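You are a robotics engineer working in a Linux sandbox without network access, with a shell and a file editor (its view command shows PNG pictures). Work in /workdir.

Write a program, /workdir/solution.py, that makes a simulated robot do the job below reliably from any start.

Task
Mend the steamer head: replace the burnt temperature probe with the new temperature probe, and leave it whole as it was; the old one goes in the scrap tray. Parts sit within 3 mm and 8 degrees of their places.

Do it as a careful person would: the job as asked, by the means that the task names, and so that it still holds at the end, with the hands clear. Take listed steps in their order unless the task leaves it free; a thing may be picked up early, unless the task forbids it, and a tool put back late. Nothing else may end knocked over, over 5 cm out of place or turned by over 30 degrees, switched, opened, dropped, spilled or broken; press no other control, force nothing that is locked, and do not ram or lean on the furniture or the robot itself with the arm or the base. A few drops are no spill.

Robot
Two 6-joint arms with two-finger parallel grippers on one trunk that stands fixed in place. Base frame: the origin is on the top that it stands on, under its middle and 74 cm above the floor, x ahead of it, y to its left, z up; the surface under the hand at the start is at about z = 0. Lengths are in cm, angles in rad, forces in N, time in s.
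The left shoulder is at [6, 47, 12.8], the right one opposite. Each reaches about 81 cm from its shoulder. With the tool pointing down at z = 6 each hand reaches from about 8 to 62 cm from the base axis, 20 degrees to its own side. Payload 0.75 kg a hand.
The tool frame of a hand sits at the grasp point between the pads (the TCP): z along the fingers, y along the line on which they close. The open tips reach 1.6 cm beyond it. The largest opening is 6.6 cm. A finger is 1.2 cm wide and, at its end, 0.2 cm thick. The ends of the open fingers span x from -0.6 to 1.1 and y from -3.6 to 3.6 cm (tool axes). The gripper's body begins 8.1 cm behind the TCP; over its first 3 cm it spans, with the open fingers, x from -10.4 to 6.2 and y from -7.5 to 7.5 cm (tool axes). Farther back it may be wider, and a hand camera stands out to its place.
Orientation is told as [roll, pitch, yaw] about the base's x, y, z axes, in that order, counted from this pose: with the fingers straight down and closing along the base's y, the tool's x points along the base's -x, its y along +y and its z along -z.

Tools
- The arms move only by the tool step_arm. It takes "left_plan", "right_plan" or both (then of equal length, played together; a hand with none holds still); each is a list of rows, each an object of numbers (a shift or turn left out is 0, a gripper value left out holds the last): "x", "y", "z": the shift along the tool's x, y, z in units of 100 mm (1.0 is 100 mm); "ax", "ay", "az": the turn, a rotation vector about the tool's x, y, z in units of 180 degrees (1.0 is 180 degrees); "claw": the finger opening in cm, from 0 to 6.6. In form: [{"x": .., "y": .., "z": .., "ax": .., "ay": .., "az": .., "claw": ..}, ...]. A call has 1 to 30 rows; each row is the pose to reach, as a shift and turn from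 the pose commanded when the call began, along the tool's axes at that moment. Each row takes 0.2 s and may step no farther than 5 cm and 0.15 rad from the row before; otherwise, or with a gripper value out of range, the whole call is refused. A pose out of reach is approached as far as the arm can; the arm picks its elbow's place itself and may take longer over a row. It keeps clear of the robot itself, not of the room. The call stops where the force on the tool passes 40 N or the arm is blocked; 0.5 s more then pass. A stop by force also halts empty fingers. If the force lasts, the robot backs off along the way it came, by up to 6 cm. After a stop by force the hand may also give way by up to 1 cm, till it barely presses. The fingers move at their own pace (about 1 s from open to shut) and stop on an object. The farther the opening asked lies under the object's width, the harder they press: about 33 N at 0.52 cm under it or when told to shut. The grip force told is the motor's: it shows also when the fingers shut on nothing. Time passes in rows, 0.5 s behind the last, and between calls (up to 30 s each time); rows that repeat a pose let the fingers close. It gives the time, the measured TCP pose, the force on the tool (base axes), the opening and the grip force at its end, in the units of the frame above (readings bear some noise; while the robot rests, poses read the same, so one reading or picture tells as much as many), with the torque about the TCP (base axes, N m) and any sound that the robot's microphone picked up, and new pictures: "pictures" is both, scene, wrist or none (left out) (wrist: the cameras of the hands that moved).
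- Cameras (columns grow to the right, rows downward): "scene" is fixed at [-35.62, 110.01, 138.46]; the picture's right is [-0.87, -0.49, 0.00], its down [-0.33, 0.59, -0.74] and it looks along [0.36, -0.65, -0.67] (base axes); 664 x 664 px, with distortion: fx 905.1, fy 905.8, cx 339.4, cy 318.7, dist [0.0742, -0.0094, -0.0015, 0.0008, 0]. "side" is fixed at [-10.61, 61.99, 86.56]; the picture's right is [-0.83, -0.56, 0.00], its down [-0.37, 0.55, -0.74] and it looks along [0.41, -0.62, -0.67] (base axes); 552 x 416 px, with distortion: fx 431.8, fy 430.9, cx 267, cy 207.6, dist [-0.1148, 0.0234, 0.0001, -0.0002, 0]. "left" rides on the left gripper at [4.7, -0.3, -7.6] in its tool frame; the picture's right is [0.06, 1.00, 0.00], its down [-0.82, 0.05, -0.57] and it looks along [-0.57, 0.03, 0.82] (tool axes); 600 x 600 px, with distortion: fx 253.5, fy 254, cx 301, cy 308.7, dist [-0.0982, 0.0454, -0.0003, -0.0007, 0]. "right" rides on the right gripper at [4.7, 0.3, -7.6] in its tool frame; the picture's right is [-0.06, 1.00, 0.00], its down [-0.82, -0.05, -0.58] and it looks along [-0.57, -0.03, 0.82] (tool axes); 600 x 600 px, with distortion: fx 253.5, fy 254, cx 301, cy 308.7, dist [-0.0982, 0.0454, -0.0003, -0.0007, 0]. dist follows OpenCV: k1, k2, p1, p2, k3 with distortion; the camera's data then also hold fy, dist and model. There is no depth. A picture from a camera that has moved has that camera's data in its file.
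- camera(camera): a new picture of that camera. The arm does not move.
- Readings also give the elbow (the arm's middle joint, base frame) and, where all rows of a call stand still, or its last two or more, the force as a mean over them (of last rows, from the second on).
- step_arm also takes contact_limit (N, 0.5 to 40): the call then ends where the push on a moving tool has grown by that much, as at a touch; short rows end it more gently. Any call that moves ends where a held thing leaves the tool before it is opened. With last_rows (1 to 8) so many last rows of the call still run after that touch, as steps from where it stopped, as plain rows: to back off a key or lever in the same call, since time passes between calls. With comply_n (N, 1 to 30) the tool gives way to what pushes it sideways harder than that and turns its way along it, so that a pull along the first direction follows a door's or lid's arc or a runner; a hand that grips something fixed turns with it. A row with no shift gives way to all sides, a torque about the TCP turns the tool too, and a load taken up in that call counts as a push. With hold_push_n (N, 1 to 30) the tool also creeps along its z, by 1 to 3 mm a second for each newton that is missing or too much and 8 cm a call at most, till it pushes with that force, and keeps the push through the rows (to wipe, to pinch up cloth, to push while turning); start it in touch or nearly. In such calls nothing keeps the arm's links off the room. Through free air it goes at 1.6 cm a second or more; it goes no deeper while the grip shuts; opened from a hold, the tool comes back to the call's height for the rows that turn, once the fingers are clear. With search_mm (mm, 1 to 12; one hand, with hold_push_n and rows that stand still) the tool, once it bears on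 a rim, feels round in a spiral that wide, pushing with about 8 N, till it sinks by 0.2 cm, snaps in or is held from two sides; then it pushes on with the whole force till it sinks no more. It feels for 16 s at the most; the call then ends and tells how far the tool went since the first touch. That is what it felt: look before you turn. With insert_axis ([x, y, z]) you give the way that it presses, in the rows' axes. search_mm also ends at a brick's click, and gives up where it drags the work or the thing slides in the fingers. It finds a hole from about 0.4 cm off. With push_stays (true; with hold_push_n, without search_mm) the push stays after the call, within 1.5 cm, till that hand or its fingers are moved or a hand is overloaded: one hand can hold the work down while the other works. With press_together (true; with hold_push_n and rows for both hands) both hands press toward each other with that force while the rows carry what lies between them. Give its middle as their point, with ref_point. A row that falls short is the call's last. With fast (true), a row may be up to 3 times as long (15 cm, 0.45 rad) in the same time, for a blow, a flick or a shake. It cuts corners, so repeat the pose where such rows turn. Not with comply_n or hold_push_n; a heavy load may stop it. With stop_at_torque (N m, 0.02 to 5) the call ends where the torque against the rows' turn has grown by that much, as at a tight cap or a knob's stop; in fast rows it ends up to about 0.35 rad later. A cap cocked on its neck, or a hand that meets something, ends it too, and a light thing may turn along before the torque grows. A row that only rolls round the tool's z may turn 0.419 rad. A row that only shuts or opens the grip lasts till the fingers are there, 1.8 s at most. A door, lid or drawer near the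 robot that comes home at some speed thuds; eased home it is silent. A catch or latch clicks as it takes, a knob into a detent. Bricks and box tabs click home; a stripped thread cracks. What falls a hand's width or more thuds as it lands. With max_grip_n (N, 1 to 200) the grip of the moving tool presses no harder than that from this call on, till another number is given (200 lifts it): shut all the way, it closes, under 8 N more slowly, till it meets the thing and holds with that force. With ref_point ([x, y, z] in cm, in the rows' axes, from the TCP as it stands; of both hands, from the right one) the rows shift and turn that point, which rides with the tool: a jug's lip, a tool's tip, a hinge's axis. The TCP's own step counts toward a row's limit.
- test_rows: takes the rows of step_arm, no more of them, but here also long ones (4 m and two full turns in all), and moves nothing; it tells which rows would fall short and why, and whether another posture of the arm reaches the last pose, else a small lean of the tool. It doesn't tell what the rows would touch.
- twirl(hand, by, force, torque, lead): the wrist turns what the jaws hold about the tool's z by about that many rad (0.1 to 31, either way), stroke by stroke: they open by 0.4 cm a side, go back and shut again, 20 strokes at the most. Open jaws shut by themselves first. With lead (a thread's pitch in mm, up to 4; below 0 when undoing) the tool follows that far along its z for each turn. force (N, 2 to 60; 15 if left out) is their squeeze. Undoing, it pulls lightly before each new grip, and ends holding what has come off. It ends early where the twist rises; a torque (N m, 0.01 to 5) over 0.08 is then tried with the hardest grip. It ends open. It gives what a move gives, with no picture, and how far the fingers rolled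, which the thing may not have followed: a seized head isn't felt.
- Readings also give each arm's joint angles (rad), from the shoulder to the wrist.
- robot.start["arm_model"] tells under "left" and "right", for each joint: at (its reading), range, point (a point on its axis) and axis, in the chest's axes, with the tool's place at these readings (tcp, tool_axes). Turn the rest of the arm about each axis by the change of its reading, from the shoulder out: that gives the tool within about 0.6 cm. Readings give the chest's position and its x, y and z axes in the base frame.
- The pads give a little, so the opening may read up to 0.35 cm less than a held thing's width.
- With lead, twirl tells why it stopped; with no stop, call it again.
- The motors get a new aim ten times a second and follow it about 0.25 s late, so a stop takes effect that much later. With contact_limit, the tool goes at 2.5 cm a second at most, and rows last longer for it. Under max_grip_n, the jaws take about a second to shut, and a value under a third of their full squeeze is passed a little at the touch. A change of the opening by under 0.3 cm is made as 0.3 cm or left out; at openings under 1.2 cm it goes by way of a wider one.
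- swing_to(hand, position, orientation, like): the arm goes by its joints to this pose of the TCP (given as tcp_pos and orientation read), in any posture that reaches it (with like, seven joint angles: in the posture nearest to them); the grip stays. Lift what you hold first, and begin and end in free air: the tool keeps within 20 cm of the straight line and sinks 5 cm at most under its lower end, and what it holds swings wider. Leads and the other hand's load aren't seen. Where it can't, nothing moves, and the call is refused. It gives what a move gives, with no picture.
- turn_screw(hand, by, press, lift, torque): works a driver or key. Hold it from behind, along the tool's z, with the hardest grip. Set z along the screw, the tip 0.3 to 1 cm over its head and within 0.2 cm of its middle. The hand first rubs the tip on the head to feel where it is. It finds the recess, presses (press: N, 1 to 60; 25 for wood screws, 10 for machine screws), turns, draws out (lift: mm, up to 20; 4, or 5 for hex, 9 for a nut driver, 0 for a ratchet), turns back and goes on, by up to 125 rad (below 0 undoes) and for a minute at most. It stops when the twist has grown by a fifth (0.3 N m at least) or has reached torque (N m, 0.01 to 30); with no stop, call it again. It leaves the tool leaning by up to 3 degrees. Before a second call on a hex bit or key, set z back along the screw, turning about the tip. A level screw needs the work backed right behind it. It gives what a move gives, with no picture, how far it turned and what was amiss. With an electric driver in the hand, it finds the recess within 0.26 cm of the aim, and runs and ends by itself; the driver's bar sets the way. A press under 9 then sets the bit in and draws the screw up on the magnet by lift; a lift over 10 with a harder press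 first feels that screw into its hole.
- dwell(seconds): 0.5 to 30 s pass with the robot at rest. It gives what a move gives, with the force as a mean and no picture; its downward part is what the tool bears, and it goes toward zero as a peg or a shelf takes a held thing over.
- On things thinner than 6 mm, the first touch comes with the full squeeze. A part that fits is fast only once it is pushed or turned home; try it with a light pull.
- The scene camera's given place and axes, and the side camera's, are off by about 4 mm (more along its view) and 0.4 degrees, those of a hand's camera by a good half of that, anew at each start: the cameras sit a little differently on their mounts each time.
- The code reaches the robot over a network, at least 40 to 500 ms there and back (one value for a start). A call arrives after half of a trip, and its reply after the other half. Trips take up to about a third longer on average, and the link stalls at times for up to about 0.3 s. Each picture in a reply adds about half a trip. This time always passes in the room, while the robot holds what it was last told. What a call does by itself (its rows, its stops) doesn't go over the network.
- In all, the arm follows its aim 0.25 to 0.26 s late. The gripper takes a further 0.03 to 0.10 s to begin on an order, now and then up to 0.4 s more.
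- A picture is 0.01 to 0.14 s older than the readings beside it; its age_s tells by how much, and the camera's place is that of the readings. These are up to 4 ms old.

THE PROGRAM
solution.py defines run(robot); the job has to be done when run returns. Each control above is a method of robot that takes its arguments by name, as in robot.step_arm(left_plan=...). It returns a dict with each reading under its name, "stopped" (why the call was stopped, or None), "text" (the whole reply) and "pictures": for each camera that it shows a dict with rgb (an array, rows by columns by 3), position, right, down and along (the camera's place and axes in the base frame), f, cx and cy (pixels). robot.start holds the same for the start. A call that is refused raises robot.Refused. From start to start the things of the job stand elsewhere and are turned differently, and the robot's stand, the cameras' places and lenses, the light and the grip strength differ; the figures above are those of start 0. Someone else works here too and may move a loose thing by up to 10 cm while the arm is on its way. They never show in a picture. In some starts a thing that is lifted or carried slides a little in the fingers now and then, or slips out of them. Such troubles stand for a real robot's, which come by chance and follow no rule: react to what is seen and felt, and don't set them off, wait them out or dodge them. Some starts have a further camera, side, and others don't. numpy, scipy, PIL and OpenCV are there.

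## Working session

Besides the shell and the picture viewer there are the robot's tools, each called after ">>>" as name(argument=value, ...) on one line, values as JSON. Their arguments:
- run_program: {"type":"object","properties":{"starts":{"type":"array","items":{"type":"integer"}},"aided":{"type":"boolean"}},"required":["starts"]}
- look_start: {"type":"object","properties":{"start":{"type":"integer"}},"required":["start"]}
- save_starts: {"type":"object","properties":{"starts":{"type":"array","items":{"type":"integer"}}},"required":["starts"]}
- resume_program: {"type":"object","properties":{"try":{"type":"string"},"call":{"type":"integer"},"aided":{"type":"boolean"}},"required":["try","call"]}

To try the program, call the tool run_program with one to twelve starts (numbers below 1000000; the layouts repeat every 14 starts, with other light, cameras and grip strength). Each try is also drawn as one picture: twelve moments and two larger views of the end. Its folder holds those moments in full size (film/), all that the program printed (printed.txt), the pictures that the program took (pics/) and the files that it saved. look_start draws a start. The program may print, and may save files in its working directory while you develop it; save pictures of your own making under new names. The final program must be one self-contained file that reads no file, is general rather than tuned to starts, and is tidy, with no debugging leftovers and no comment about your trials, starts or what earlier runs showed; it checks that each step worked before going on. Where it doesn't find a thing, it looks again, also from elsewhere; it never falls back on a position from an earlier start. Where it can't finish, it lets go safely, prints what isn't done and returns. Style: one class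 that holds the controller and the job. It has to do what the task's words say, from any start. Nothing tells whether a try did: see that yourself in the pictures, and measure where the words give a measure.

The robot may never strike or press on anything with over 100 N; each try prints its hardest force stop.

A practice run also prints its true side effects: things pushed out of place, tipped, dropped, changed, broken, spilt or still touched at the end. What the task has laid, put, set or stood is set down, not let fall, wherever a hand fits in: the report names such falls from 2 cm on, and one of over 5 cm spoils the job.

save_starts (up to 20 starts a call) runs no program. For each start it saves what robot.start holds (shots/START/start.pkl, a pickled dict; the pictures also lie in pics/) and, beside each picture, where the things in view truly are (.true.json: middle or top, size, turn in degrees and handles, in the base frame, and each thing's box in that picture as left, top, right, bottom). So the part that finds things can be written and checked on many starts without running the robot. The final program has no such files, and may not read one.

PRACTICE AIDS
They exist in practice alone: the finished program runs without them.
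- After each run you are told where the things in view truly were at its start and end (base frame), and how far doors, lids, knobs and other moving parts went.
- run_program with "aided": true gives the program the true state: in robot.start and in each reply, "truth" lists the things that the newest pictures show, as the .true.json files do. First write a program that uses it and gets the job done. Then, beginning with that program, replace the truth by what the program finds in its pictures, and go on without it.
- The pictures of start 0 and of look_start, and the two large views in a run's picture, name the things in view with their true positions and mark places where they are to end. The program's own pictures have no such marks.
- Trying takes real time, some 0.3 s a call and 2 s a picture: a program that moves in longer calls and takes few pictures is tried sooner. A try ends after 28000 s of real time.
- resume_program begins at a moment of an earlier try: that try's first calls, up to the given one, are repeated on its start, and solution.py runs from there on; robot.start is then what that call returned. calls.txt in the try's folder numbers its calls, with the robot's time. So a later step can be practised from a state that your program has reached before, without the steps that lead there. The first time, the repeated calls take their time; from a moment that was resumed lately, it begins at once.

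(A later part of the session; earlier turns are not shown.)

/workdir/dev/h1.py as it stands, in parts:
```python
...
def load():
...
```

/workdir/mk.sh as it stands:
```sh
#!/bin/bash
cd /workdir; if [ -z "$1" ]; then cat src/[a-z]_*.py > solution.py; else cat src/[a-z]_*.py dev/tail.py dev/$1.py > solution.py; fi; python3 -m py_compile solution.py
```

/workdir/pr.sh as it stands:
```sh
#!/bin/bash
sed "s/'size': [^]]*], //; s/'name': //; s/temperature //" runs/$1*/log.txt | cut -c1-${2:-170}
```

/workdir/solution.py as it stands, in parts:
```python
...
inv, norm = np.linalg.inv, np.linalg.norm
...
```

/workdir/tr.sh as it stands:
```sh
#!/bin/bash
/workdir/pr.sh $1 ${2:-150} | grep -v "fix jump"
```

```bash
cd /workdir; ./tr.sh 025_start2005 190 | sed -n '/press on the contact cap/,$p'; ls runs/025_start2005 runs/025_start2005/pics | head -100; sed -n 200,235p runs/025_start2005/calls.txt | cut -c1-260
```

```text
182 ==== press on the contact cap t 344.9
188 confirm contact cap ok [0.63, 0.52] [ 31.74 -16.97   3.79] tilt 21 yaw -89 | true@188 [31.7, -17.0, 3.8] 21 -89.0
194 taken contact cap 1.99 slant 0.37 yaw 1.58 [ 31.75 -16.99   3.72] tilt 21 yaw -89 | true@194 [31.8, -17.0, 3.7] 20 -89.0
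200 hold 0.16 change [ 0.13  0.04 -0.08] [-0.7  0.5  0.7] [ 31.66 -20.98   9.18] tilt 1 yaw -91 | true@200 [31.6, -20.9, 9.1] 2 -91.0
205 lowered to -0.27
206 hold 0.00 change [ 0. -0.  0.] [-0.2  0.1 -0.6] [ 31.55 -20.85   7.04] tilt 0 yaw -90 | true@206 [31.5, -20.8, 7.0] 0 -90.0
209 lowered to 1.19
210 hold 0.84 change [-0.76 -0.06 -0.34] [  1.4 -17.1  -1. ] [ 31.68 -20.84   6.1 ] tilt 17 yaw -88 | true@210 [31.7, -20.8, 6.0] 16 -89.0
214 hold 0.30 change [-0.   -0.02  0.3 ] [-0.   5.3 -0.3] [ 31.66 -20.61   8.88] tilt 5 yaw -90 | true@214 [31.6, -20.8, 9.1] 3 -91.0
220 lowered to -0.02
221 hold 0.35 change [ 0.31  0.03 -0.15] [-1.1  5.2  0.8] [ 31.62 -20.88   7.48] tilt 5 yaw -91 | true@221 [31.6, -21.1, 7.8] 4 -91.0
224 !! t 422.0 None stopped in row 3 (right hand): the force on the tool passed its limit at 40 N (the reading at [ 31.93 -21.62   6.41]
224 lowered to 1.43
225 hold 1.24 change [-0.1   0.01 -1.24] [ -0.2 -14.2   2.1] [ 31.69 -21.11   7.26] tilt 14 yaw -92 | true@225 [31.7, -20.6, 6.9] 31 -93.0
229 hold 0.25 change [ 0.15  0.01 -0.2 ] [0.2 0.1 0.3] [ 31.68 -20.58   9.47] tilt 1 yaw -90 | true@229 [31.7, -20.1, 8.7] 15 -90.0
230 !! t 434.1 None stopped in row 3 (right hand): the force on the tool passed its limit at 112 N (the readin at [ 32.3  -21.02   8.31]
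230 MISHAP the hand met something on its way 
239 lowered to 0.84
249 confirm contact cap NO [0.2, 0.25] [ 31.63 -16.45   4.15] tilt 0 yaw -90 | true@249 [31.8, -17.0, 3.8] 28 -89.0
257 confirm contact cap ok [0.58, 0.67] [ 31.83 -17.12   3.85] tilt 27 yaw -90 | true@257 [31.8, -17.0, 3.8] 28 -89.0
262 taken contact cap 1.99 slant 0.48 yaw 1.59 [ 31.8  -17.08   3.8 ] tilt 27 yaw -89 | true@262 [32.0, -17.0, 3.9] 27 -89.0
268 hold 2.09 change [ 2.03 -0.02 -0.53] [ 0.2 37.9 -0.2] [ 31.59 -21.81   9.16] tilt 39 yaw -91 | true@268 [31.6, -21.8, 9.2] 39 -89.0
272 hold 0.50 change [-0.09 -0.    0.49] [ 0.  -1.7 -0. ] [ 31.66 -20.3    9.15] tilt 2 yaw -90 | true@272 [31.6, -20.5, 9.5] 1 -88.0
281 lowered to -0.09
282 hold 0.43 change [ 0.1   0.01 -0.42] [-0.   3.1  0. ] [ 31.53 -20.95   7.44] tilt 3 yaw -90 | true@282 [31.6, -20.9, 7.5] 3 -89.0
286 hold 0.44 change [-0.1  -0.01  0.42] [ 0.1 -3.  -0.1] [ 31.47 -20.45   8.9 ] tilt 3 yaw -90 | true@286 [31.5, -20.7, 9.3] 0 -89.0
291 lowered to 0.02
292 hold 0.43 change [ 0.09  0.01 -0.42] [-0.   2.7  0. ] [ 31.62 -20.78   7.61] tilt 3 yaw -90 | true@292 [31.7, -20.8, 7.7] 3 -89.0
296 hold 0.43 change [-0.1  -0.01  0.42] [ 0.1 -2.7 -0.1] [ 31.41 -20.63   8.94] tilt 3 yaw -90 | true@296 [31.5, -20.9, 9.3] 0 -89.0
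301 lowered to -0.05
302 hold 0.43 change [ 0.1   0.01 -0.42] [-0.   2.9  0. ] [ 31.68 -21.19   7.53] tilt 3 yaw -90 | true@302 [31.7, -21.2, 7.6] 3 -89.0
306 hold 0.43 change [-0.09 -0.    0.42] [-0.  -2.7  0. ] [ 31.64 -20.64   8.84] tilt 3 yaw -90 | true@306 [31.7, -20.9, 9.2] 1 -89.0
314 lowered to -0.14
315 hold 0.43 change [ 0.09  0.01 -0.42] [-0.   2.6  0.1] [ 31.72 -21.06   7.46] tilt 3 yaw -90 | true@315 [31.8, -21.1, 7.6] 3 -89.0
319 hold 0.43 change [-0.1  -0.01  0.42] [ 0.1 -3.  -0.1] [ 31.28 -20.55   8.88] tilt 3 yaw -90 | true@319 [31.3, -20.8, 9.3] 1 -89.0
326 lowered to -0.19
327 hold 0.43 change [ 0.1   0.01 -0.42] [-0.1  2.9  0.2] [ 31.46 -21.07   7.42] tilt 3 yaw -90 | true@327 [31.5, -21.1, 7.5] 3 -89.0
329 MISHAP the contact cap does not go home 
339 lowered to -0.20
349 confirm contact cap NO [0.21, 0.29] [ 31.61 -16.36   3.11] tilt 0 yaw -90 | true@349 [31.8, -17.1, 3.8] 24 -91.0
357 confirm contact cap ok [0.62, 0.5] [ 31.76 -17.15   3.77] tilt 23 yaw -92 | true@357 [31.8, -17.1, 3.8] 24 -91.0
362 taken contact cap 1.99 slant 0.40 yaw 1.55 [ 31.76 -17.16   3.78] tilt 23 yaw -92 | true@362 [31.8, -17.0, 3.8] 24 -91.0
368 hold 0.07 change [-0.03  0.02 -0.06] [-0.4 -2.  -0.3] [ 31.63 -21.     9.18] tilt 2 yaw -90 | true@368 [31.6, -21.0, 9.1] 1 -90.0
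376 lowered to -0.10
377 hold 0.34 change [-0.29 -0.01  0.17] [ 0.2 -2.8 -1. ] [ 31.64 -20.75   7.09] tilt 3 yaw -89 | true@377 [31.6, -20.9, 7.2] 1 -90.0
384 !! t 742.0 snap None at [ 31.82 -21.45   5.17]
385 lowered to -0.16
386 pressed True [ 0.02  0.04 -0.16] []
393 confirm contact cap ok [0.76, 0.69] [ 31.61 -20.8    4.55] tilt 0 yaw -91 | true@393 [31.6, -20.8, 4.6] 0 -91.0
393 ==== press on the cover t 759.4
399 confirm head cover ok [0.85, 0.93] [ 15.01 -18.61   2.26] tilt 0 yaw -90 | true@399 [15.1, -18.5, 2.2] 0 -90.0
404 taken head cover 1.5 slant 0.01 yaw 1.56 [ 14.99 -18.58   2.2 ] tilt 0 yaw -90 | true@404 [15.1, -18.5, 2.2] 0 -90.0
409 hold 0.13 change [ 0.07 -0.01 -0.11] [ 0.1 -0.   0.1] [ 31.59 -20.81   8.26] tilt 1 yaw -90 | true@409 [31.6, -20.8, 8.2] 1 -90.0
416 lowered to 0.13
420 !! t 805.7 snap None at [ 31.81 -21.49   7.68]
421 pressed True [-0.01  0.02  0.03] [[-2, -2, 16], [-1, -2, 19]]
428 confirm head cover ok [0.85, 0.92] [ 31.61 -20.67   6.69] tilt 0 yaw -90 | true@428 [31.6, -20.7, 6.7] 0 -90.0
432 end t 827.5 head [ 31.99 -20.87   0.  ] -0.4 cpu 124
runs/025_start2005:
calls.txt
film
film.png
log.txt
pics
printed.txt
solution.py
views.pkl

runs/025_start2005/pics:
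000_left.json
000_left.png
000_right.json
000_right.png
000_scene.json
000_scene.png
000_side.json
000_side.png
003_right.json
003_right.png
006_right.json
006_right.png
008_right.json
008_right.png
009_right.json
009_right.png
012_right.json
012_right.png
015_right.json
015_right.png
018_right.json
018_right.png
021_right.json
021_right.png
035_right.json
035_right.png
037_right.json
037_right.png
040_right.json
040_right.png
043_right.json
043_right.png
047_right.json
047_right.png
049_right.json
049_right.png
055_right.json
055_right.png
078_right.json
078_right.png
080_right.json
080_right.png
085_right.json
085_right.png
088_right.json
088_right.png
093_right.json
093_right.png
113_right.json
113_right.png
116_right.json
116_right.png
120_right.json
120_right.png
122_right.json
122_right.png
124_right.json
124_right.png
127_right.json
127_right.png
130_right.json
130_right.png
133_right.json
133_right.png
135_right.json
135_right.png
139_right.json
139_right.png
141_right.json
141_right.png
145_right.json
145_right.png
156_right.json
156_right.png
167_right.json
167_right.png
170_right.json
170_right.png
174_right.json
174_right.png
176_right.json
176_right.png
184_right.json
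184_right.png
197_right.json
197_right.png
217_right.json
217_right.png
220_right.json
200 379.3 s step_arm
201 382.6 s step_arm
202 383.9 s step_arm
203 385.3 s step_arm
204 386.6 s step_arm
205 387.9 s step_arm
206 388.8 s step_arm
207 392.4 s step_arm
208 393.8 s step_arm
209 395.1 s step_arm
210 395.9 s step_arm
211 399.9 s step_arm
212 401.4 s step_arm
213 403.2 s step_arm
214 404.1 s step_arm
215 408.2 s step_arm
216 409.5 s step_arm
217 410.8 s step_arm
218 412.1 s step_arm
219 413.4 s step_arm
220 414.7 s step_arm
221 415.6 s step_arm
222 419.5 s step_arm
223 420.8 s step_arm
224 422.0 s step_arm
225 422.9 s step_arm
226 426.2 s step_arm
227 427.5 s step_arm
228 429.2 s step_arm
229 430.1 s step_arm
230 434.1 s step_arm
231 435.4 s step_arm
232 436.7 s step_arm
233 438.0 s step_arm
234 439.8 s step_arm
235 441.5 s step_arm
```

```bash
cd /workdir/dev; cat v1.py; python3 v1.py 025_start2005 206,210,214,221,225,229 305,290 150 1.5; grep -n "^230\|^224" ../runs/025_start2005/log.txt; cat ../runs/025_start2005/printed.txt
```

```text
from off import *
run=sys.argv[1]; ns=list(map(int,sys.argv[2].split(','))); c=tuple(map(int,sys.argv[3].split(','))); half=int(sys.argv[4]); k=float(sys.argv[5])
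V=new(run); ims=[]
S={'contact cap':cap_edges,'new probe':new_probe_edges,'burnt probe':burnt_probe_edges,'head cover':cover_edges}
for n in ns:
    v=max((v for v in V if v.n<=n),key=lambda v:v.n)
    im=draw(v,S[v.held] if v.held else (lambda e:VENTS[:1]),v.tcp@v.hold if v.held else frame((0,0,-99)),k=k,half=half,centre=c); cv2.putText(im,str(v.n),(2,14),0,.5,(255,255,0)); ims.append(im)
show(ims,min(len(ims),int(1000/(2*half*k))))
55:224 !! t 422.0 None stopped in row 3 (right hand): the force on the tool passed its limit at 40 N (the reading at [ 31.93 -21.62   6.41]
56:224 lowered to 1.43
59:230 !! t 434.1 None stopped in row 3 (right hand): the force on the tool passed its limit at 112 N (the readin at [ 32.3  -21.02   8.31]
60:230 MISHAP the hand met something on its way 
On the way to take off the cover: a part slipped out of the fingers.
On the way to press on the contact cap: the hand met something on its way.
On the way to press on the contact cap: the contact cap does not go home.
The head is mended.
```

View /tmp/m.png

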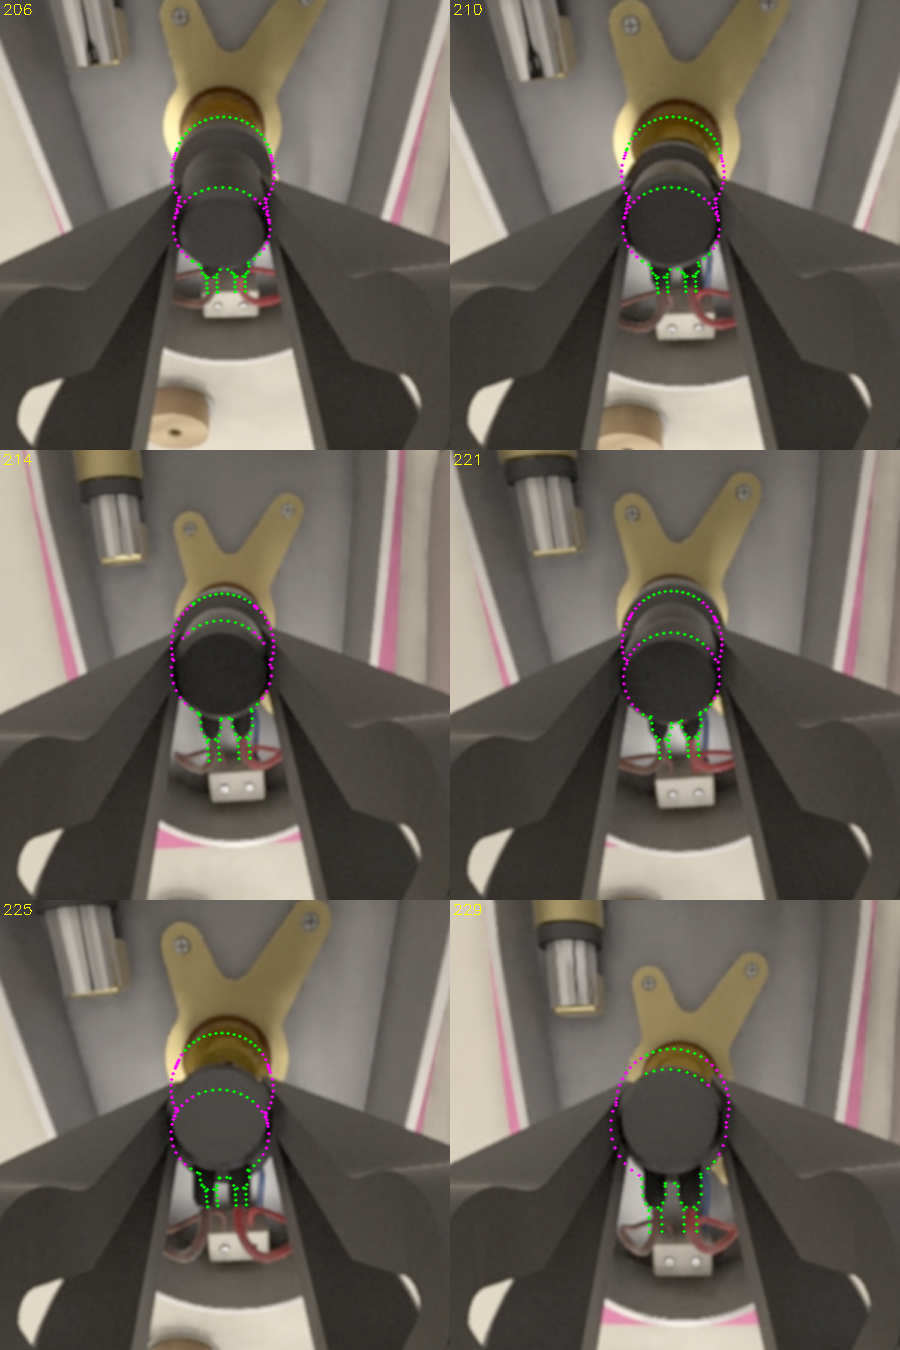

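```bash
cd /workdir; grep -H "passed its limit" runs/*/log.txt | sed 's/runs\///; s/\/log.txt//; s/stopped in row/row/; s/(right hand): the force on the tool passed its limit//' | cut -c1-150; grep -rh "passed its limit" runs/*/printed.txt | cut -c1-500 | head -5; ls runs | wc -l
```

```text
009_start2:   !! call 62 heard None stopped row 3  at 45 N (the readings are from after the stop); the commanded pose is now the measured one
009_start2:   !! call 63 heard None stopped row 3  at 46 N (the readings are from after the stop); the commanded pose is now the measured one
014_start13:197 !! t 387.5 None row 3  at 63 N (the reading at [ 32.08 -20.88   6.22]
014_start13:198 !! t 388.5 None row 1  at 98 N (the reading at [ 32.24 -20.87   6.61]
017_start31:180 !! t 336.2 None row 3  at 40 N (the reading at [ 31.67 -21.54   5.74]
021_start40:110 !! t 228.0 None row 4  at 48 N (the reading at [ 32.68 -38.33   4.68]
021_start40:126 !! t 263.3 None row 5  at 52 N (the reading at [ 32.71 -38.09   4.45]
021_start40:142 !! t 298.6 None row 4  at 61 N (the reading at [ 32.56 -38.3    4.53]
021_start40:158 !! t 333.8 None row 4  at 58 N (the reading at [ 32.7  -38.31   4.72]
021_start41:162 !! t 346.7 None row 4  at 56 N (the reading at [ 34.74 -16.26   4.37]
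021_start41:181 !! t 386.3 None row 4  at 56 N (the reading at [ 34.67 -16.2    4.29]
021_start41:202 !! t 429.2 None row 4  at 46 N (the reading at [ 34.7  -16.11   3.27]
021_start41:223 !! t 472.9 None row 4  at 41 N (the reading at [ 34.56 -16.16   3.04]
021_start42:482 !! t 1270.6 None row 3  at 42 N (the reading at [ 35.98 -20.95   6.29]
021_start42:497 !! t 1298.2 None row 3  at 44 N (the reading at [ 35.81 -20.98   6.23]
021_start42:506 !! t 1318.0 None row 3  at 43 N (the reading at [ 33.9  -21.26   6.25]
021_start42:519 !! t 1343.4 None row 3  at 43 N (the reading at [ 35.99 -21.41   6.3 ]
022_start4:315 !! t 745.3 None row 2  at 51 N (the reading at [ 30.9  -19.28   3.39]
022_start4:330 !! t 773.9 None row 3  at 47 N (the reading at [ 30.3  -18.34   3.77]
022_start4:367 !! t 841.8 None row 4  at 48 N (the reading at [ 32.37 -18.24   4.22]
022_start4:376 !! t 862.1 None row 3  at 43 N (the reading at [ 29.87 -18.37   6.15]
022_start6:257 !! t 638.8 None row 5  at 40 N (the reading at [ 33.29 -19.18   3.31]
022_start6:272 !! t 668.4 None row 3  at 41 N (the reading at [ 33.31 -18.73   2.38]
025_start2005:224 !! t 422.0 None row 3  at 40 N (the reading at [ 31.93 -21.62   6.41]
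025_start2005:230 !! t 434.1 None row 3  at 112 N (the readin at [ 32.3  -21.02   8.31]
122
```

```bash
cd /workdir; for d in runs/02[0-5]*/log.txt runs/017*/log.txt runs/015*/log.txt; do echo -n "$(basename $(dirname $d)): "; sed -n '/==== press on the contact cap/,/==== press on the cover/p' $d | grep -E " hold | lowered|pressed|taken|MISHAP" | awk '{ if ($2=="hold") printf "h%s ", $3; else if ($2=="lowered") printf "L%s ", $4; else if ($2=="pressed") printf "P%s ", substr($3,1,1); else if ($2=="taken") printf "T "; else printf "M "}' | cut -c1-170; echo; done | grep -v '^$'
```

```text
020_start38: T M M M M M M 
020_start39: T M T h0.43 L-0.27 h0.13 L-0.20 PT T h0.21 L-0.02 h0.21 L-0.11 PT 
020_start40: 
020_start41: 
020_start42: T M M T L-0.17 T L-0.38 M T h0.17 M M M 
020_start44: T h0.10 L-0.04 h0.05 L0.11 PT 
021_start38: T M M T L0.30 T L0.11 M M M M 
021_start40: 
021_start41: 
021_start42: T M M M M M M M M 
021_start43: T h0.13 L-0.13 h0.03 L0.03 PT 
021_start45: 
022_start1: T M T L-0.01 T h0.10 L-0.09 h0.04 L-0.02 PT 
022_start10: T M T L-0.08 T h0.22 L0.10 h0.02 L0.27 PT 
022_start2: T M T L0.18 T L-0.28 T L-0.18 T L-0.28 T h0.30 L-0.10 h0.13 L0.05 PT 
022_start4: T M T L-0.05 T L-0.08 T L-0.43 T M T M M M M M M M M 
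022_start6: T M T L-0.23 T L-0.07 T L-0.10 M M T L-0.15 T L-0.25 M T h0.36 L0.04 h0.27 L0.02 PT 
022_start8: T M T L-0.08 T L-0.08 T L-0.13 T L-0.09 T h0.25 L0.04 h0.03 L0.25 PT 
023_start100: T h0.09 L-0.14 h0.02 L0.05 PT 
023_start101: T h0.08 L0.03 h0.01 L0.06 PT 
023_start102: T h0.05 L0.02 h0.49 h0.37 L0.01 h0.05 L0.09 PT 
023_start103: T h0.11 L-0.01 h0.03 L0.21 PT 
023_start104: T h0.11 L-0.11 h0.01 L0.19 PT 
023_start105: T h0.15 L-0.07 h0.02 L0.19 PT 
023_start106: T h0.10 L-0.06 h0.01 L0.15 PT 
023_start107: T h0.04 L-0.25 h0.02 L0.10 PT 
023_start108: T h0.09 L-0.12 h0.01 L0.19 PT 
023_start109: T h0.07 L-0.24 h0.04 L-0.00 PT 
023_start110: T h0.34 L0.04 h0.40 h0.03 L0.08 h0.00 L0.14 PT 
023_start111: T h0.07 L-0.02 h0.02 L0.02 PT 
025_start2002: T h0.07 L0.01 h0.48 h0.35 L-0.12 h0.11 L0.00 PT 
025_start2005: T h0.16 L-0.27 h0.00 L1.19 h0.84 h0.30 L-0.02 h0.35 L1.43 h1.24 h0.25 M L0.84 T h2.09 h0.50 L-0.09 h0.43 h0.44 L0.02 h0.43 h0.43 L-0.05 h0.43 h0.43 L-0.14 h0.43 h0.43 L-0
025_start300: T h0.08 L-0.21 h0.06 L0.03 PT 
025_start301: T h0.07 L-0.08 h0.52 h0.48 L-0.01 h0.05 L0.06 PT 
025_start302: T h0.06 L0.07 h0.10 L0.08 PT 
025_start303: T h2.20 h0.11 L-0.00 h0.01 L-0.08 PT 
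025_start304: T h0.15 L-0.00 h0.01 L-0.66 PT 
025_start305: T h0.13 L-0.26 h0.10 L-0.02 PT 
017_start18: T h0.12 L-0.32 h0.08 L0.06 PT 
017_start27: 
017_start28: T h0.13 L-0.12 h0.02 L0.18 PT 
017_start29: T h0.09 L-0.01 h0.05 L0.20 PT 
017_start30: T h0.07 L-0.04 h0.04 L0.16 PT 
017_start31: T h0.09 L0.14 h0.02 L0.52 h0.26 PT 
017_start32: T h0.12 L0.02 h0.03 L-0.13 PT 
017_start33: T h0.04 L-0.00 h0.27 L-0.05 PT 
017_start34: T h0.03 L-0.34 h0.02 L0.15 PT 
017_start35: T h0.08 L-0.11 h0.05 L0.11 PT 
017_start36: T h0.05 L0.00 h0.04 L0.18 PT 
017_start37: T h1.03 h0.02 L0.04 h0.11 L0.07 PT 
015_start0: T h0.11 L-0.06 h0.09 L-0.27 PT 
015_start10: T h0.21 L0.14 h0.07 L-0.02 PT 
015_start13: T h0.10 L-0.00 h0.34 L-0.25 PT 
015_start18: 
015_start19: T h0.08 L-0.23 h0.03 L0.03 PT 
015_start20: T h0.10 L0.07 h0.03 L0.08 PT 
```

```bash
cd /workdir; for r in 023_start102 023_start110 025_start2002 025_start301 025_start303 025_start304 017_start31; do echo == $r; sed -n '/==== press on the contact cap/,/==== press on the cover/p' runs/$r/log.txt | grep -E " hold | lowered|pressed|taken|MISHAP|!!" | cut -c1-160; done; cat dev/h1.py; cat dev/off.py
```

```text
== 023_start102
156 taken contact cap 2.0 slant 0.36 yaw 1.54 [ 31.87 -17.42   3.82] tilt 21 yaw -91 | true@156 [31.9, -17.3, 3.8] 21 -90.0
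162 hold 0.05 change [-0.02  0.04 -0.04] [-0.4 -1.4  0.2] [ 31.48 -20.95   9.08] tilt 1 yaw -90 | true@162 [31.5, -20.9, 9.0] 1 -90.0
168 lowered to 0.02
169 hold 0.49 change [-0.31 -0.03  0.38] [-0.   1.  -2.1] [ 31.69 -20.46   6.96] tilt 1 yaw -88 | true@169 [31.7, -20.7, 7.2] 1 -90.0
173 hold 0.37 change [ 0.3   0.02 -0.21] [-0.8  3.   0.7] [ 31.46 -20.86   9.44] tilt 3 yaw -90 | true@173 [31.5, -20.9, 9.5] 1 -91.0
178 lowered to 0.01
179 hold 0.05 change [ 0.01  0.   -0.05] [-0.  -0.3  0.3] [ 31.63 -20.83   7.4 ] tilt 1 yaw -90 | true@179 [31.6, -20.9, 7.4] 4 -91.0
187 lowered to 0.09
192 !! t 341.8 snap None at [ 31.52 -21.47   5.33]
193 pressed True [ 0.    0.06 -0.06] [[-2, -2, 17], [2, 1, 18]]
== 023_start110
152 taken contact cap 2.02 slant 0.41 yaw 1.54 [ 31.74 -17.33   3.8 ] tilt 23 yaw -91 | true@152 [31.7, -17.2, 3.8] 23 -90.0
158 hold 0.34 change [-0.26 -0.02  0.22] [ 0.   0.2 -1.2] [ 31.54 -20.7    8.76] tilt 1 yaw -89 | true@158 [31.5, -21.0, 8.9] 1 -90.0
163 lowered to 0.04
164 hold 0.40 change [ 0.31 -0.02 -0.26] [ 0.4 -0.3  0.2] [ 31.52 -21.11   7.66] tilt 1 yaw -90 | true@164 [31.5, -21.0, 7.6] 1 -91.0
168 hold 0.03 change [-0.   -0.   -0.03] [ 0.1 -0.3  0.5] [ 31.6  -20.73   9.19] tilt 1 yaw -90 | true@168 [31.6, -20.6, 9.1] 1 -90.0
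174 lowered to 0.08
175 hold 0.00 change [ 0. -0. -0.] [ 0.1  0.  -0.5] [ 31.62 -20.83   7.41] tilt 0 yaw -90 | true@175 [31.6, -20.7, 7.3] 0 -90.0
183 lowered to 0.14
187 !! t 355.6 snap None at [ 31.57 -21.11   5.22]
188 pressed True [-0.   -0.09  0.04] [[-1, -1, 14], [0, 1, 21]]
== 025_start2002
160 taken contact cap 2.03 slant 0.42 yaw 1.53 [ 31.82 -17.39   3.77] tilt 24 yaw -91 | true@160 [31.9, -17.3, 3.8] 24 -91.0
166 hold 0.07 change [-0.02  0.03 -0.06] [-0.6 -1.  -0.1] [ 31.64 -20.99   9.26] tilt 1 yaw -90 | true@166 [31.6, -21.0, 9.2] 1 -90.0
173 lowered to 0.01
174 hold 0.48 change [-0.31 -0.04  0.36] [-0.   1.2 -1.4] [ 31.65 -20.53   6.92] tilt 1 yaw -89 | true@174 [31.6, -20.8, 7.3] 1 -90.0
178 hold 0.35 change [ 0.29  0.02 -0.2 ] [-0.5  2.7  0.2] [ 31.58 -21.06   9.24] tilt 3 yaw -90 | true@178 [31.5, -21.2, 9.4] 1 -91.0
184 lowered to -0.12
185 hold 0.11 change [ 0.04  0.   -0.1 ] [-0.1 -0.1  0.2] [ 31.65 -20.86   7.32] tilt 0 yaw -90 | true@185 [31.6, -21.0, 7.4] 4 -91.0
193 lowered to 0.00
198 !! t 408.5 snap None at [ 31.56 -21.37   5.04]
199 pressed True [ 0.09  0.12 -0.1 ] [[1, 1, 16], [5, 6, 17]]
== 025_start301
147 taken contact cap 2.01 slant 0.40 yaw 1.55 [ 31.69 -17.39   3.74] tilt 23 yaw -90 | true@147 [31.9, -17.3, 3.8] 23 -91.0
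153 hold 0.07 change [ 0.03 -0.01 -0.06] [ 0.2 -0.7  0.4] [ 31.52 -20.85   9.16] tilt 1 yaw -90 | true@153 [31.5, -20.8, 9.1] 0 -90.0
159 lowered to -0.08
160 hold 0.52 change [-0.32 -0.06  0.41] [ 0.4  1.2 -2. ] [ 31.68 -20.5    6.86] tilt 1 yaw -88 | true@160 [31.6, -20.8, 7.2] 0 -90.0
164 hold 0.48 change [ 0.31  0.05 -0.36] [-0.3 -0.9  1.3] [ 31.73 -21.13   9.51] tilt 1 yaw -91 | true@164 [31.7, -21.1, 9.5] 1 -92.0
170 lowered to -0.01
171 hold 0.05 change [-0.02  0.   -0.05] [-0.1 -0.6  0.1] [ 31.52 -20.87   7.4 ] tilt 1 yaw -90 | true@171 [31.5, -20.8, 7.4] 0 -91.0
179 lowered to 0.06
183 !! t 354.6 snap None at [ 31.43 -20.52   5.24]
184 pressed True [ 0.04 -0.01 -0.01] [[2, 2, 17], [2, 2, 19]]
== 025_start303
162 taken contact cap 2.0 slant 0.40 yaw 1.57 [ 31.64 -17.45   3.77] tilt 23 yaw -90 | true@162 [31.6, -17.4, 3.8] 23 -89.0
168 hold 2.20 change [ 2.16 -0.03 -0.44] [ 0.4 38.7 -0.4] [ 31.68 -21.85   9.01] tilt 39 yaw -90 | true@168 [31.7, -21.9, 9.0] 40 -91.0
172 hold 0.11 change [0.02 0.01 0.11] [-0.1  2.   0.2] [ 31.48 -20.62   9.16] tilt 2 yaw -90 | true@172 [31.5, -20.6, 9.3] 1 -91.0
181 lowered to -0.00
182 hold 0.01 change [-0.   -0.   -0.01] [ 0.  -0.4 -0. ] [ 31.62 -20.76   7.4 ] tilt 1 yaw -90 | true@182 [31.7, -20.8, 7.5] 1 -91.0
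190 lowered to -0.08
195 !! t 313.3 snap None at [ 31.53 -21.12   5.24]
196 pressed True [-0.06 -0.08 -0.18] [[2, 2, 18], [1, -2, 26]]
== 025_start304
145 taken contact cap 2.0 slant 0.38 yaw 1.55 [ 31.64 -17.34   3.8 ] tilt 22 yaw -90 | true@145 [31.6, -17.2, 3.8] 22 -90.0
151 hold 0.15 change [ 0.05  0.02 -0.14] [-0.1 -1.  -0.3] [ 31.54 -21.12   9.36] tilt 1 yaw -90 | true@151 [31.6, -21.1, 9.2] 0 -90.0
156 lowered to -0.00
157 hold 0.01 change [ 0.01  0.   -0.01] [ 0.1  0.2 -0. ] [ 31.7  -20.76   7.35] tilt 0 yaw -90 | true@157 [31.7, -20.7, 7.1] 1 -90.0
166 lowered to -0.66
172 !! t 324.1 snap None at [ 31.82 -20.99   4.3 ]
173 pressed True [-0.01  0.26 -0.86] [[2, 3, 20], [2, 3, 22]]
== 017_start31
163 taken contact cap 2.02 slant 0.40 yaw 1.56 [ 31.66 -17.38   3.79] tilt 23 yaw -91 | true@163 [31.7, -17.3, 3.8] 23 -90.0
169 hold 0.09 change [ 0.07  0.04 -0.03] [-0.5  2.6  0.5] [ 31.55 -20.99   9.22] tilt 3 yaw -91 | true@169 [31.6, -21.0, 9.2] 1 -90.0
174 lowered to 0.14
175 hold 0.02 change [-0.01  0.01  0.02] [-0.4 -0.1 -0.7] [ 31.78 -20.75   7.45] tilt 0 yaw -89 | true@175 [31.8, -20.8, 7.4] 3 -90.0
180 !! t 336.2 None stopped in row 3 (right hand): the force on the tool passed its limit at 40 N (the reading at [ 31.67 -21.54   5.74]
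180 lowered to 0.52
181 hold 0.26 change [ 0.22 -0.05 -0.12] [ 0.8  0.8 -0.7] [ 31.54 -20.96   5.24] tilt 1 yaw -89 | true@181 [31.6, -20.8, 5.1] 2 -89.0
186 !! t 345.2 snap None at [ 31.73 -21.55   5.22]
187 pressed True [ 0.02 -0.15  0.12] [[1, 0, 19], [0, 0, 17]]
from off import *
from multiprocessing import Pool
S={'contact cap':(cap_edges,(0,.2,2),'contact cap'),'new probe':(new_probe_edges,(0,0,2.35),'new temperature probe'),'head cover':(cover_edges,(0,.3,6.7),'head cover')}
def load():
    if os.path.exists('/tmp/holds.pkl'): return pickle.load(open('/tmp/holds.pkl','rb'))
    out=[]
    for d in sorted(glob.glob('/workdir/runs/01[345]*')):
        run=os.path.basename(d); ns=[int(l.split()[0]) for l in open(d+'/log.txt') if ' hold ' in l[:10]]
        V=new(run); first={}
        for v in V:
            if v.n in ns and v.held in S:
                t=[t for t in v.truth or [] if t['name']==S[v.held][2]]
                if t: v.t=t[0]; v.run=run; v.truth=None; v.first=first.setdefault(v.held,v.hold) if v.held=='new probe' else v.hold; out.append(v)
    pickle.dump(out,open('/tmp/holds.pkl','wb')); return out
V=load()
def check(v,hold,doubt,pen,turns):
    e=S[v.held][0]; pads,before=v.tcp@frame(TIPS-Z),v.tcp@hold
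    guesses=[raised(pads@frame(turn=t*Y)@inv(pads)@before,-sl) for t in turns for sl in (0,.6)]
    fits=[fit([v],e,g,doubt,7,pads,3) for g in guesses]
    return max(fits,key=lambda f:f.hits*f.share/(1+pen*norm(gap(f.pose,before)[3:])))
def err(v,f):
    T=HEAD@inv(v.head)@f.pose; return np.r_[carry(T,S[v.held][1])-v.t['centre'], np.degrees(tilt(T))-v.t['tilt'], f.share]
def job(a):
    i,slide,turn,doubt,pen,turns=a; v=V[i]; pads=frame(TIPS-Z)
    hold=inv(v.tcp)@raised(v.tcp@pads@frame(turn=turn*Y)@inv(pads)@v.first,slide)
    return err(v,check(v,hold,doubt,pen,turns))
if __name__=='__main__':
    name=sys.argv[1]; I=[i for i,v in enumerate(V) if v.held==name and (name!='new probe' or v.t['centre'][2]>5.8)]; print(len(I))
    W=(0,-.2,.2,-.4,.4)
    with Pool(2) as P:
      for doubt,pen,turns in eval(sys.argv[2]):
        for slide,turn in eval(sys.argv[3]):
            E=np.array(P.map(job,[(i,slide,turn,doubt,pen,turns) for i in I]))
            print(doubt,pen,len(turns),'slide',slide,'turn',turn,'mean',E.mean(0),'sd',E.std(0),'max',abs(E[:,:4]).max(0),'minshare %.2f'%E[:,4].min(), [(V[I[k]].run[4:],V[I[k]].n) for k in np.where((abs(E[:,3])>4)|(abs(E[:,1])>.3))[0]][:4])
import sys, pickle, glob, json, os
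exec(''.join(open(f).read() for f in sorted(glob.glob('/workdir/src/[abc]_*.py'))))
from vis import show
np.set_printoptions(precision=2, suppress=True, linewidth=200)
def rpy(p, o): return frame(p, o[2]*Z) @ frame(turn=o[1]*Y) @ frame(turn=o[0]*X) @ frame(turn=np.pi*Y)
def old(run):
    log = pickle.load(open(f'/workdir/runs/{run}/log.pkl', 'rb')); fs = sorted(glob.glob(f'/workdir/runs/{run}/pics/*right.png'))
    L = [(t, r) for t, r, _ in log if 'right' in r.get('pictures', {})]; out = []
    for f, (t, r) in zip(fs[-len(L):], L):
        v = make_view(r['pictures']['right'], r['right_opening']); v.tag = t; v.path = f; v.truth = r.get('truth'); v.tool = rpy(r['right_tcp_pos'], r['right_orientation']); out.append(v)
    return out
def draw(v, shape, pose, k=3, half=65, g=.6, centre=None, mask=False):
    e = shape((inv(pose) @ v.camera)[:3, 3]); uv = project(v, e[:, 0], pose); seen = sample(v.free, uv[None])[0] > 250
    c = np.round(np.median(uv, 0)) if centre is None else np.array(centre); im = v.image.clip(0, 255).copy()
    if mask: im[v.free == 0, 2] = 120
    im = cv2.getRectSubPix(im.astype(np.uint8), (2*half, 2*half), (c[0]-.5, c[1]-.5)); im = cv2.resize(im, None, fx=k, fy=k, interpolation=cv2.INTER_CUBIC); im = (255*(im/255.)**g).astype(np.uint8)
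    for u, s in zip(uv, seen):
        if abs(u).max() < 3000: cv2.circle(im, tuple(int(a) for a in ((u - c + half + .5)*k - .5)*16), 16, (0, 255, 0) if s else (255, 0, 255), -1, cv2.LINE_AA, 4)
    return im
HEAD = frame((31.6, -21, 0))
def fix(v, shape, reach=16, tries=25):
    r = fit([v], shape, HEAD, (.6,.035), reach, v.camera, tries); r = fit([v], shape, r.pose, (.6,.035), 3, v.camera); v.camera = HEAD @ inv(r.pose) @ v.camera; return r
def new(run):
    d = (glob.glob(f'/workdir/runs/{run}') or glob.glob(f'/workdir/runs/{run}*'))[0]; D = pickle.load(open(d + '/views.pkl', 'rb')); fs = sorted(glob.glob(d + '/pics/*right.png'), key=lambda f: int(os.path.basename(f).split('_')[0]))[-len(D['views']):]; out = []
    for f, x in zip(fs, D['views']):
        c = json.load(open(f.replace('.png', '.json'))); c['rgb'] = cv2.imread(f)[..., ::-1]; v = make_view(c, x['opening']); v.head = D['head']; vars(v).update(x); v.path = f; out.append(v)
    return out
```

```bash
cd /workdir; cat > /tmp/mini.py <<'E'
import numpy as np, cv2
STEP = %s
def R(v): return cv2.Rodrigues(np.array(v, float))[0]
def run(robot):
    r = robot.start
    roll, pitch, yaw = r['right_orientation']
    rot = R([0,0,yaw]) @ R([0,pitch,0]) @ R([roll,0,0]) @ R([0,np.pi,0])
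    print('start', r['time'], r['right_tcp_pos'], r['right_orientation'], r['right_opening'], r['right_finger_force'])
    d = rot.T @ np.array([-.08, -.2, -1.3])
    n = int(np.ceil(np.linalg.norm(d) / STEP))
    rows = [dict(zip('xyz', (d * min(k / n, 1) / 10).tolist())) for k in range(1, n + 2)]
    r = robot.step_arm(right_plan=rows, pictures='wrist')
    print(n, r['time'], r['right_tcp_pos'], r['right_wrist_force'], r['right_opening'], r['stopped'])
    print([(t['centre'], t['tilt']) for t in r.get('truth') or [] if 'cap' in t['name']])
E
python3 -c "print(open('/tmp/mini.py').read().replace('%s','.7'))" > solution.py; cat solution.py | head -3
```

```text
import numpy as np, cv2
STEP = .7
def R(v): return cv2.Rodrigues(np.array(v, float))[0]
```

>>> resume_program(try="025_start2005", call=229, aided=true)

```text
start 2005: the program ran to its end; ended at 432 s after 1 calls; force stops 1, the hardest at 40 N; side effects: head cap is still touched; picture: runs/026_start2005/film.png
truly, at the start (base frame, cm): head cover middle [31.6, -20.7, 6.7], turned -90.0 degrees; head scrap top [23.5, -42.1, 0.4], turned -102.0 degrees; machine base middle [35.1, 45.0, 2.3], turned -90.0 degrees; scrap tray middle [23.5, -42.1, 1.1], turned -102.0 degrees; wiring chart middle [63.5, 45.0, 13.3], turned -90.0 degrees; steamer head leaflet middle [58.0, -32.4, 13.3], turned -88.0 degrees; red lead middle [36.9, 24.5, 0.3]; red plug middle [28.0, 26.6, 0.7], turned 90.0 degrees; red plug middle [28.0, 22.4, 0.7], turned 90.0 degrees; green plug middle [28.0, 18.1, 0.7], turned 90.0 degrees; green lead middle [36.9, 16.0, 0.3]; green plug middle [28.0, 13.9, 0.7], turned 90.0 degrees
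truly, at the end (base frame, cm): new temperature probe middle [31.6, -20.2, 3.8], turned 151.0 degrees; contact cap middle [31.7, -20.1, 8.0], turned -90.0 degrees; head cover middle [15.1, -18.5, 2.2], turned -90.0 degrees; burnt temperature probe middle [23.7, -42.0, 2.8], turned -97.0 degrees; head scrap top [23.7, -42.1, 0.4], turned -102.0 degrees; brown probe wire middle [33.2, -16.4, 6.1]; red probe wire middle [30.1, -16.4, 6.1]; probe holder middle [36.0, -0.5, 1.2], turned -124.0 degrees; machine base middle [35.1, 45.0, 2.3], turned -90.0 degrees; scrap tray middle [23.7, -42.1, 1.1], turned -102.0 degrees; steamer head leaflet middle [58.0, -32.4, 13.3], turned -88.0 degrees; wiring chart middle [63.5, 45.0, 13.3], turned -90.0 degrees; red lead middle [36.9, 24.5, 0.3]; green plug middle [28.0, 13.9, 0.7], turned 90.0 degrees; red plug middle [28.0, 26.6, 0.7], turned 90.0 degrees; green lead middle [36.9, 16.0, 0.3]
start 430.1 [31.97, -20.42, 9.77] [0.004, 0.382, 1.667] 1.99 33.7
2 431.5 [31.99, -20.36, 8.99] [0.7, 1.6, 2.9] 1.99 None
[([31.7, -20.1, 8.0], 15)]
```

```bash
cd /workdir; ./mk.sh; ls runs/026_start2005 runs/026_start2005/pics runs/026_start2005/film | tail -30; python3 - <<'E'
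import pickle
D=pickle.load(open('/workdir/runs/025_start2005/views.pkl','rb'))
for v in D['views']:
    if v['n']>=165 and v['truth']:
        print(v['n'], [(t['name'][:5],t['centre'],t['tilt']) for t in v['truth'] if t['name'] in('new temperature probe','contact cap') or 'shell' in t['name']])
E
```

```text
runs/026_start2005:
calls.txt
film
film.png
pics
printed.txt
solution.py

runs/026_start2005/film:
00_0s.png
01_23s.png
02_46s.png
03_72s.png
04_94s.png
05_121s.png
06_145s.png
07_179s.png
08_229s.png
09_287s.png
10_358s.png
11_432s.png

runs/026_start2005/pics:
272_right.json
272_right.png
273_right.json
273_right.png
180 [('new t', [31.6, -20.9, 3.8], 0), ('conta', [31.7, -17.0, 3.8], 21)]
182 [('new t', [31.6, -20.9, 3.8], 0), ('conta', [31.7, -17.0, 3.8], 21)]
186 [('new t', [31.6, -20.9, 3.8], 0), ('conta', [31.7, -17.0, 3.8], 21)]
188 [('new t', [31.6, -20.9, 3.8], 0), ('conta', [31.7, -17.0, 3.8], 21)]
191 [('new t', [31.6, -20.9, 3.8], 0), ('conta', [31.7, -17.0, 3.8], 21)]
200 [('conta', [31.6, -20.9, 9.1], 2)]
206 [('conta', [31.5, -20.8, 7.0], 0)]
210 [('conta', [31.7, -20.8, 6.0], 16)]
214 [('conta', [31.6, -20.8, 9.1], 3)]
221 [('conta', [31.6, -21.1, 7.8], 4)]
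225 [('conta', [31.7, -20.6, 6.9], 31)]
229 [('conta', [31.7, -20.1, 8.7], 15)]
247 [('new t', [31.5, -20.2, 3.8], 4), ('conta', [31.8, -17.0, 3.8], 28)]
249 [('new t', [31.6, -20.2, 3.8], 4), ('conta', [31.8, -17.0, 3.8], 28)]
251 [('new t', [30.8, -21.1, 3.8], 4), ('conta', [31.8, -17.0, 3.8], 28)]
253 [('new t', [30.9, -20.8, 3.7], 1), ('conta', [31.8, -17.0, 3.8], 28)]
255 [('new t', [31.0, -20.8, 3.8], 2), ('conta', [31.8, -17.0, 3.8], 28)]
257 [('new t', [30.8, -21.2, 3.7], 3), ('conta', [31.8, -17.0, 3.8], 28)]
260 [('new t', [31.0, -20.8, 3.8], 0), ('conta', [31.8, -17.0, 3.8], 28)]
268 [('conta', [31.6, -21.8, 9.2], 39)]
272 [('new t', [31.6, -21.0, 3.8], 0), ('conta', [31.6, -20.5, 9.5], 1)]
282 [('new t', [31.6, -21.0, 3.8], 0), ('conta', [31.6, -20.9, 7.5], 3)]
286 [('new t', [31.6, -21.0, 3.8], 0), ('conta', [31.5, -20.7, 9.3], 0)]
292 [('new t', [31.6, -21.0, 3.8], 0), ('conta', [31.7, -20.8, 7.7], 3)]
296 [('new t', [31.6, -21.0, 3.8], 0), ('conta', [31.5, -20.9, 9.3], 0)]
302 [('new t', [31.6, -21.0, 3.8], 0), ('conta', [31.7, -21.2, 7.6], 3)]
306 [('new t', [31.6, -21.0, 3.8], 0), ('conta', [31.7, -20.9, 9.2], 1)]
315 [('new t', [31.6, -21.0, 3.8], 0), ('conta', [31.8, -21.1, 7.6], 3)]
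319 [('new t', [31.6, -21.0, 3.8], 0), ('conta', [31.3, -20.8, 9.3], 1)]
327 [('new t', [31.6, -21.0, 3.8], 0), ('conta', [31.5, -21.1, 7.5], 3)]
347 [('new t', [31.6, -21.0, 3.8], 0), ('conta', [31.8, -17.1, 3.8], 24)]
349 [('new t', [31.6, -21.0, 3.8], 0), ('conta', [31.8, -17.1, 3.8], 24)]
351 [('new t', [31.6, -21.0, 3.8], 0), ('conta', [31.8, -17.1, 3.8], 24)]
353 [('new t', [31.6, -21.0, 3.8], 0), ('conta', [31.8, -17.1, 3.8], 24)]
355 [('new t', [31.6, -21.0, 3.8], 0), ('conta', [31.8, -17.1, 3.8], 24)]
357 [('new t', [31.6, -21.0, 3.8], 0), ('conta', [31.8, -17.1, 3.8], 24)]
360 [('new t', [31.6, -21.0, 3.8], 0), ('conta', [31.8, -17.1, 3.8], 24)]
368 [('conta', [31.6, -21.0, 9.1], 1)]
377 [('conta', [31.6, -20.9, 7.2], 1)]
391 [('conta', [31.6, -20.8, 4.6], 0)]
393 [('conta', [31.6, -20.8, 4.6], 0)]
397 [('conta', [31.6, -20.8, 4.6], 0)]
399 [('conta', [31.6, -20.8, 4.6], 0)]
402 [('conta', [31.6, -20.8, 4.6], 0)]
409 []
426 []
428 []
```

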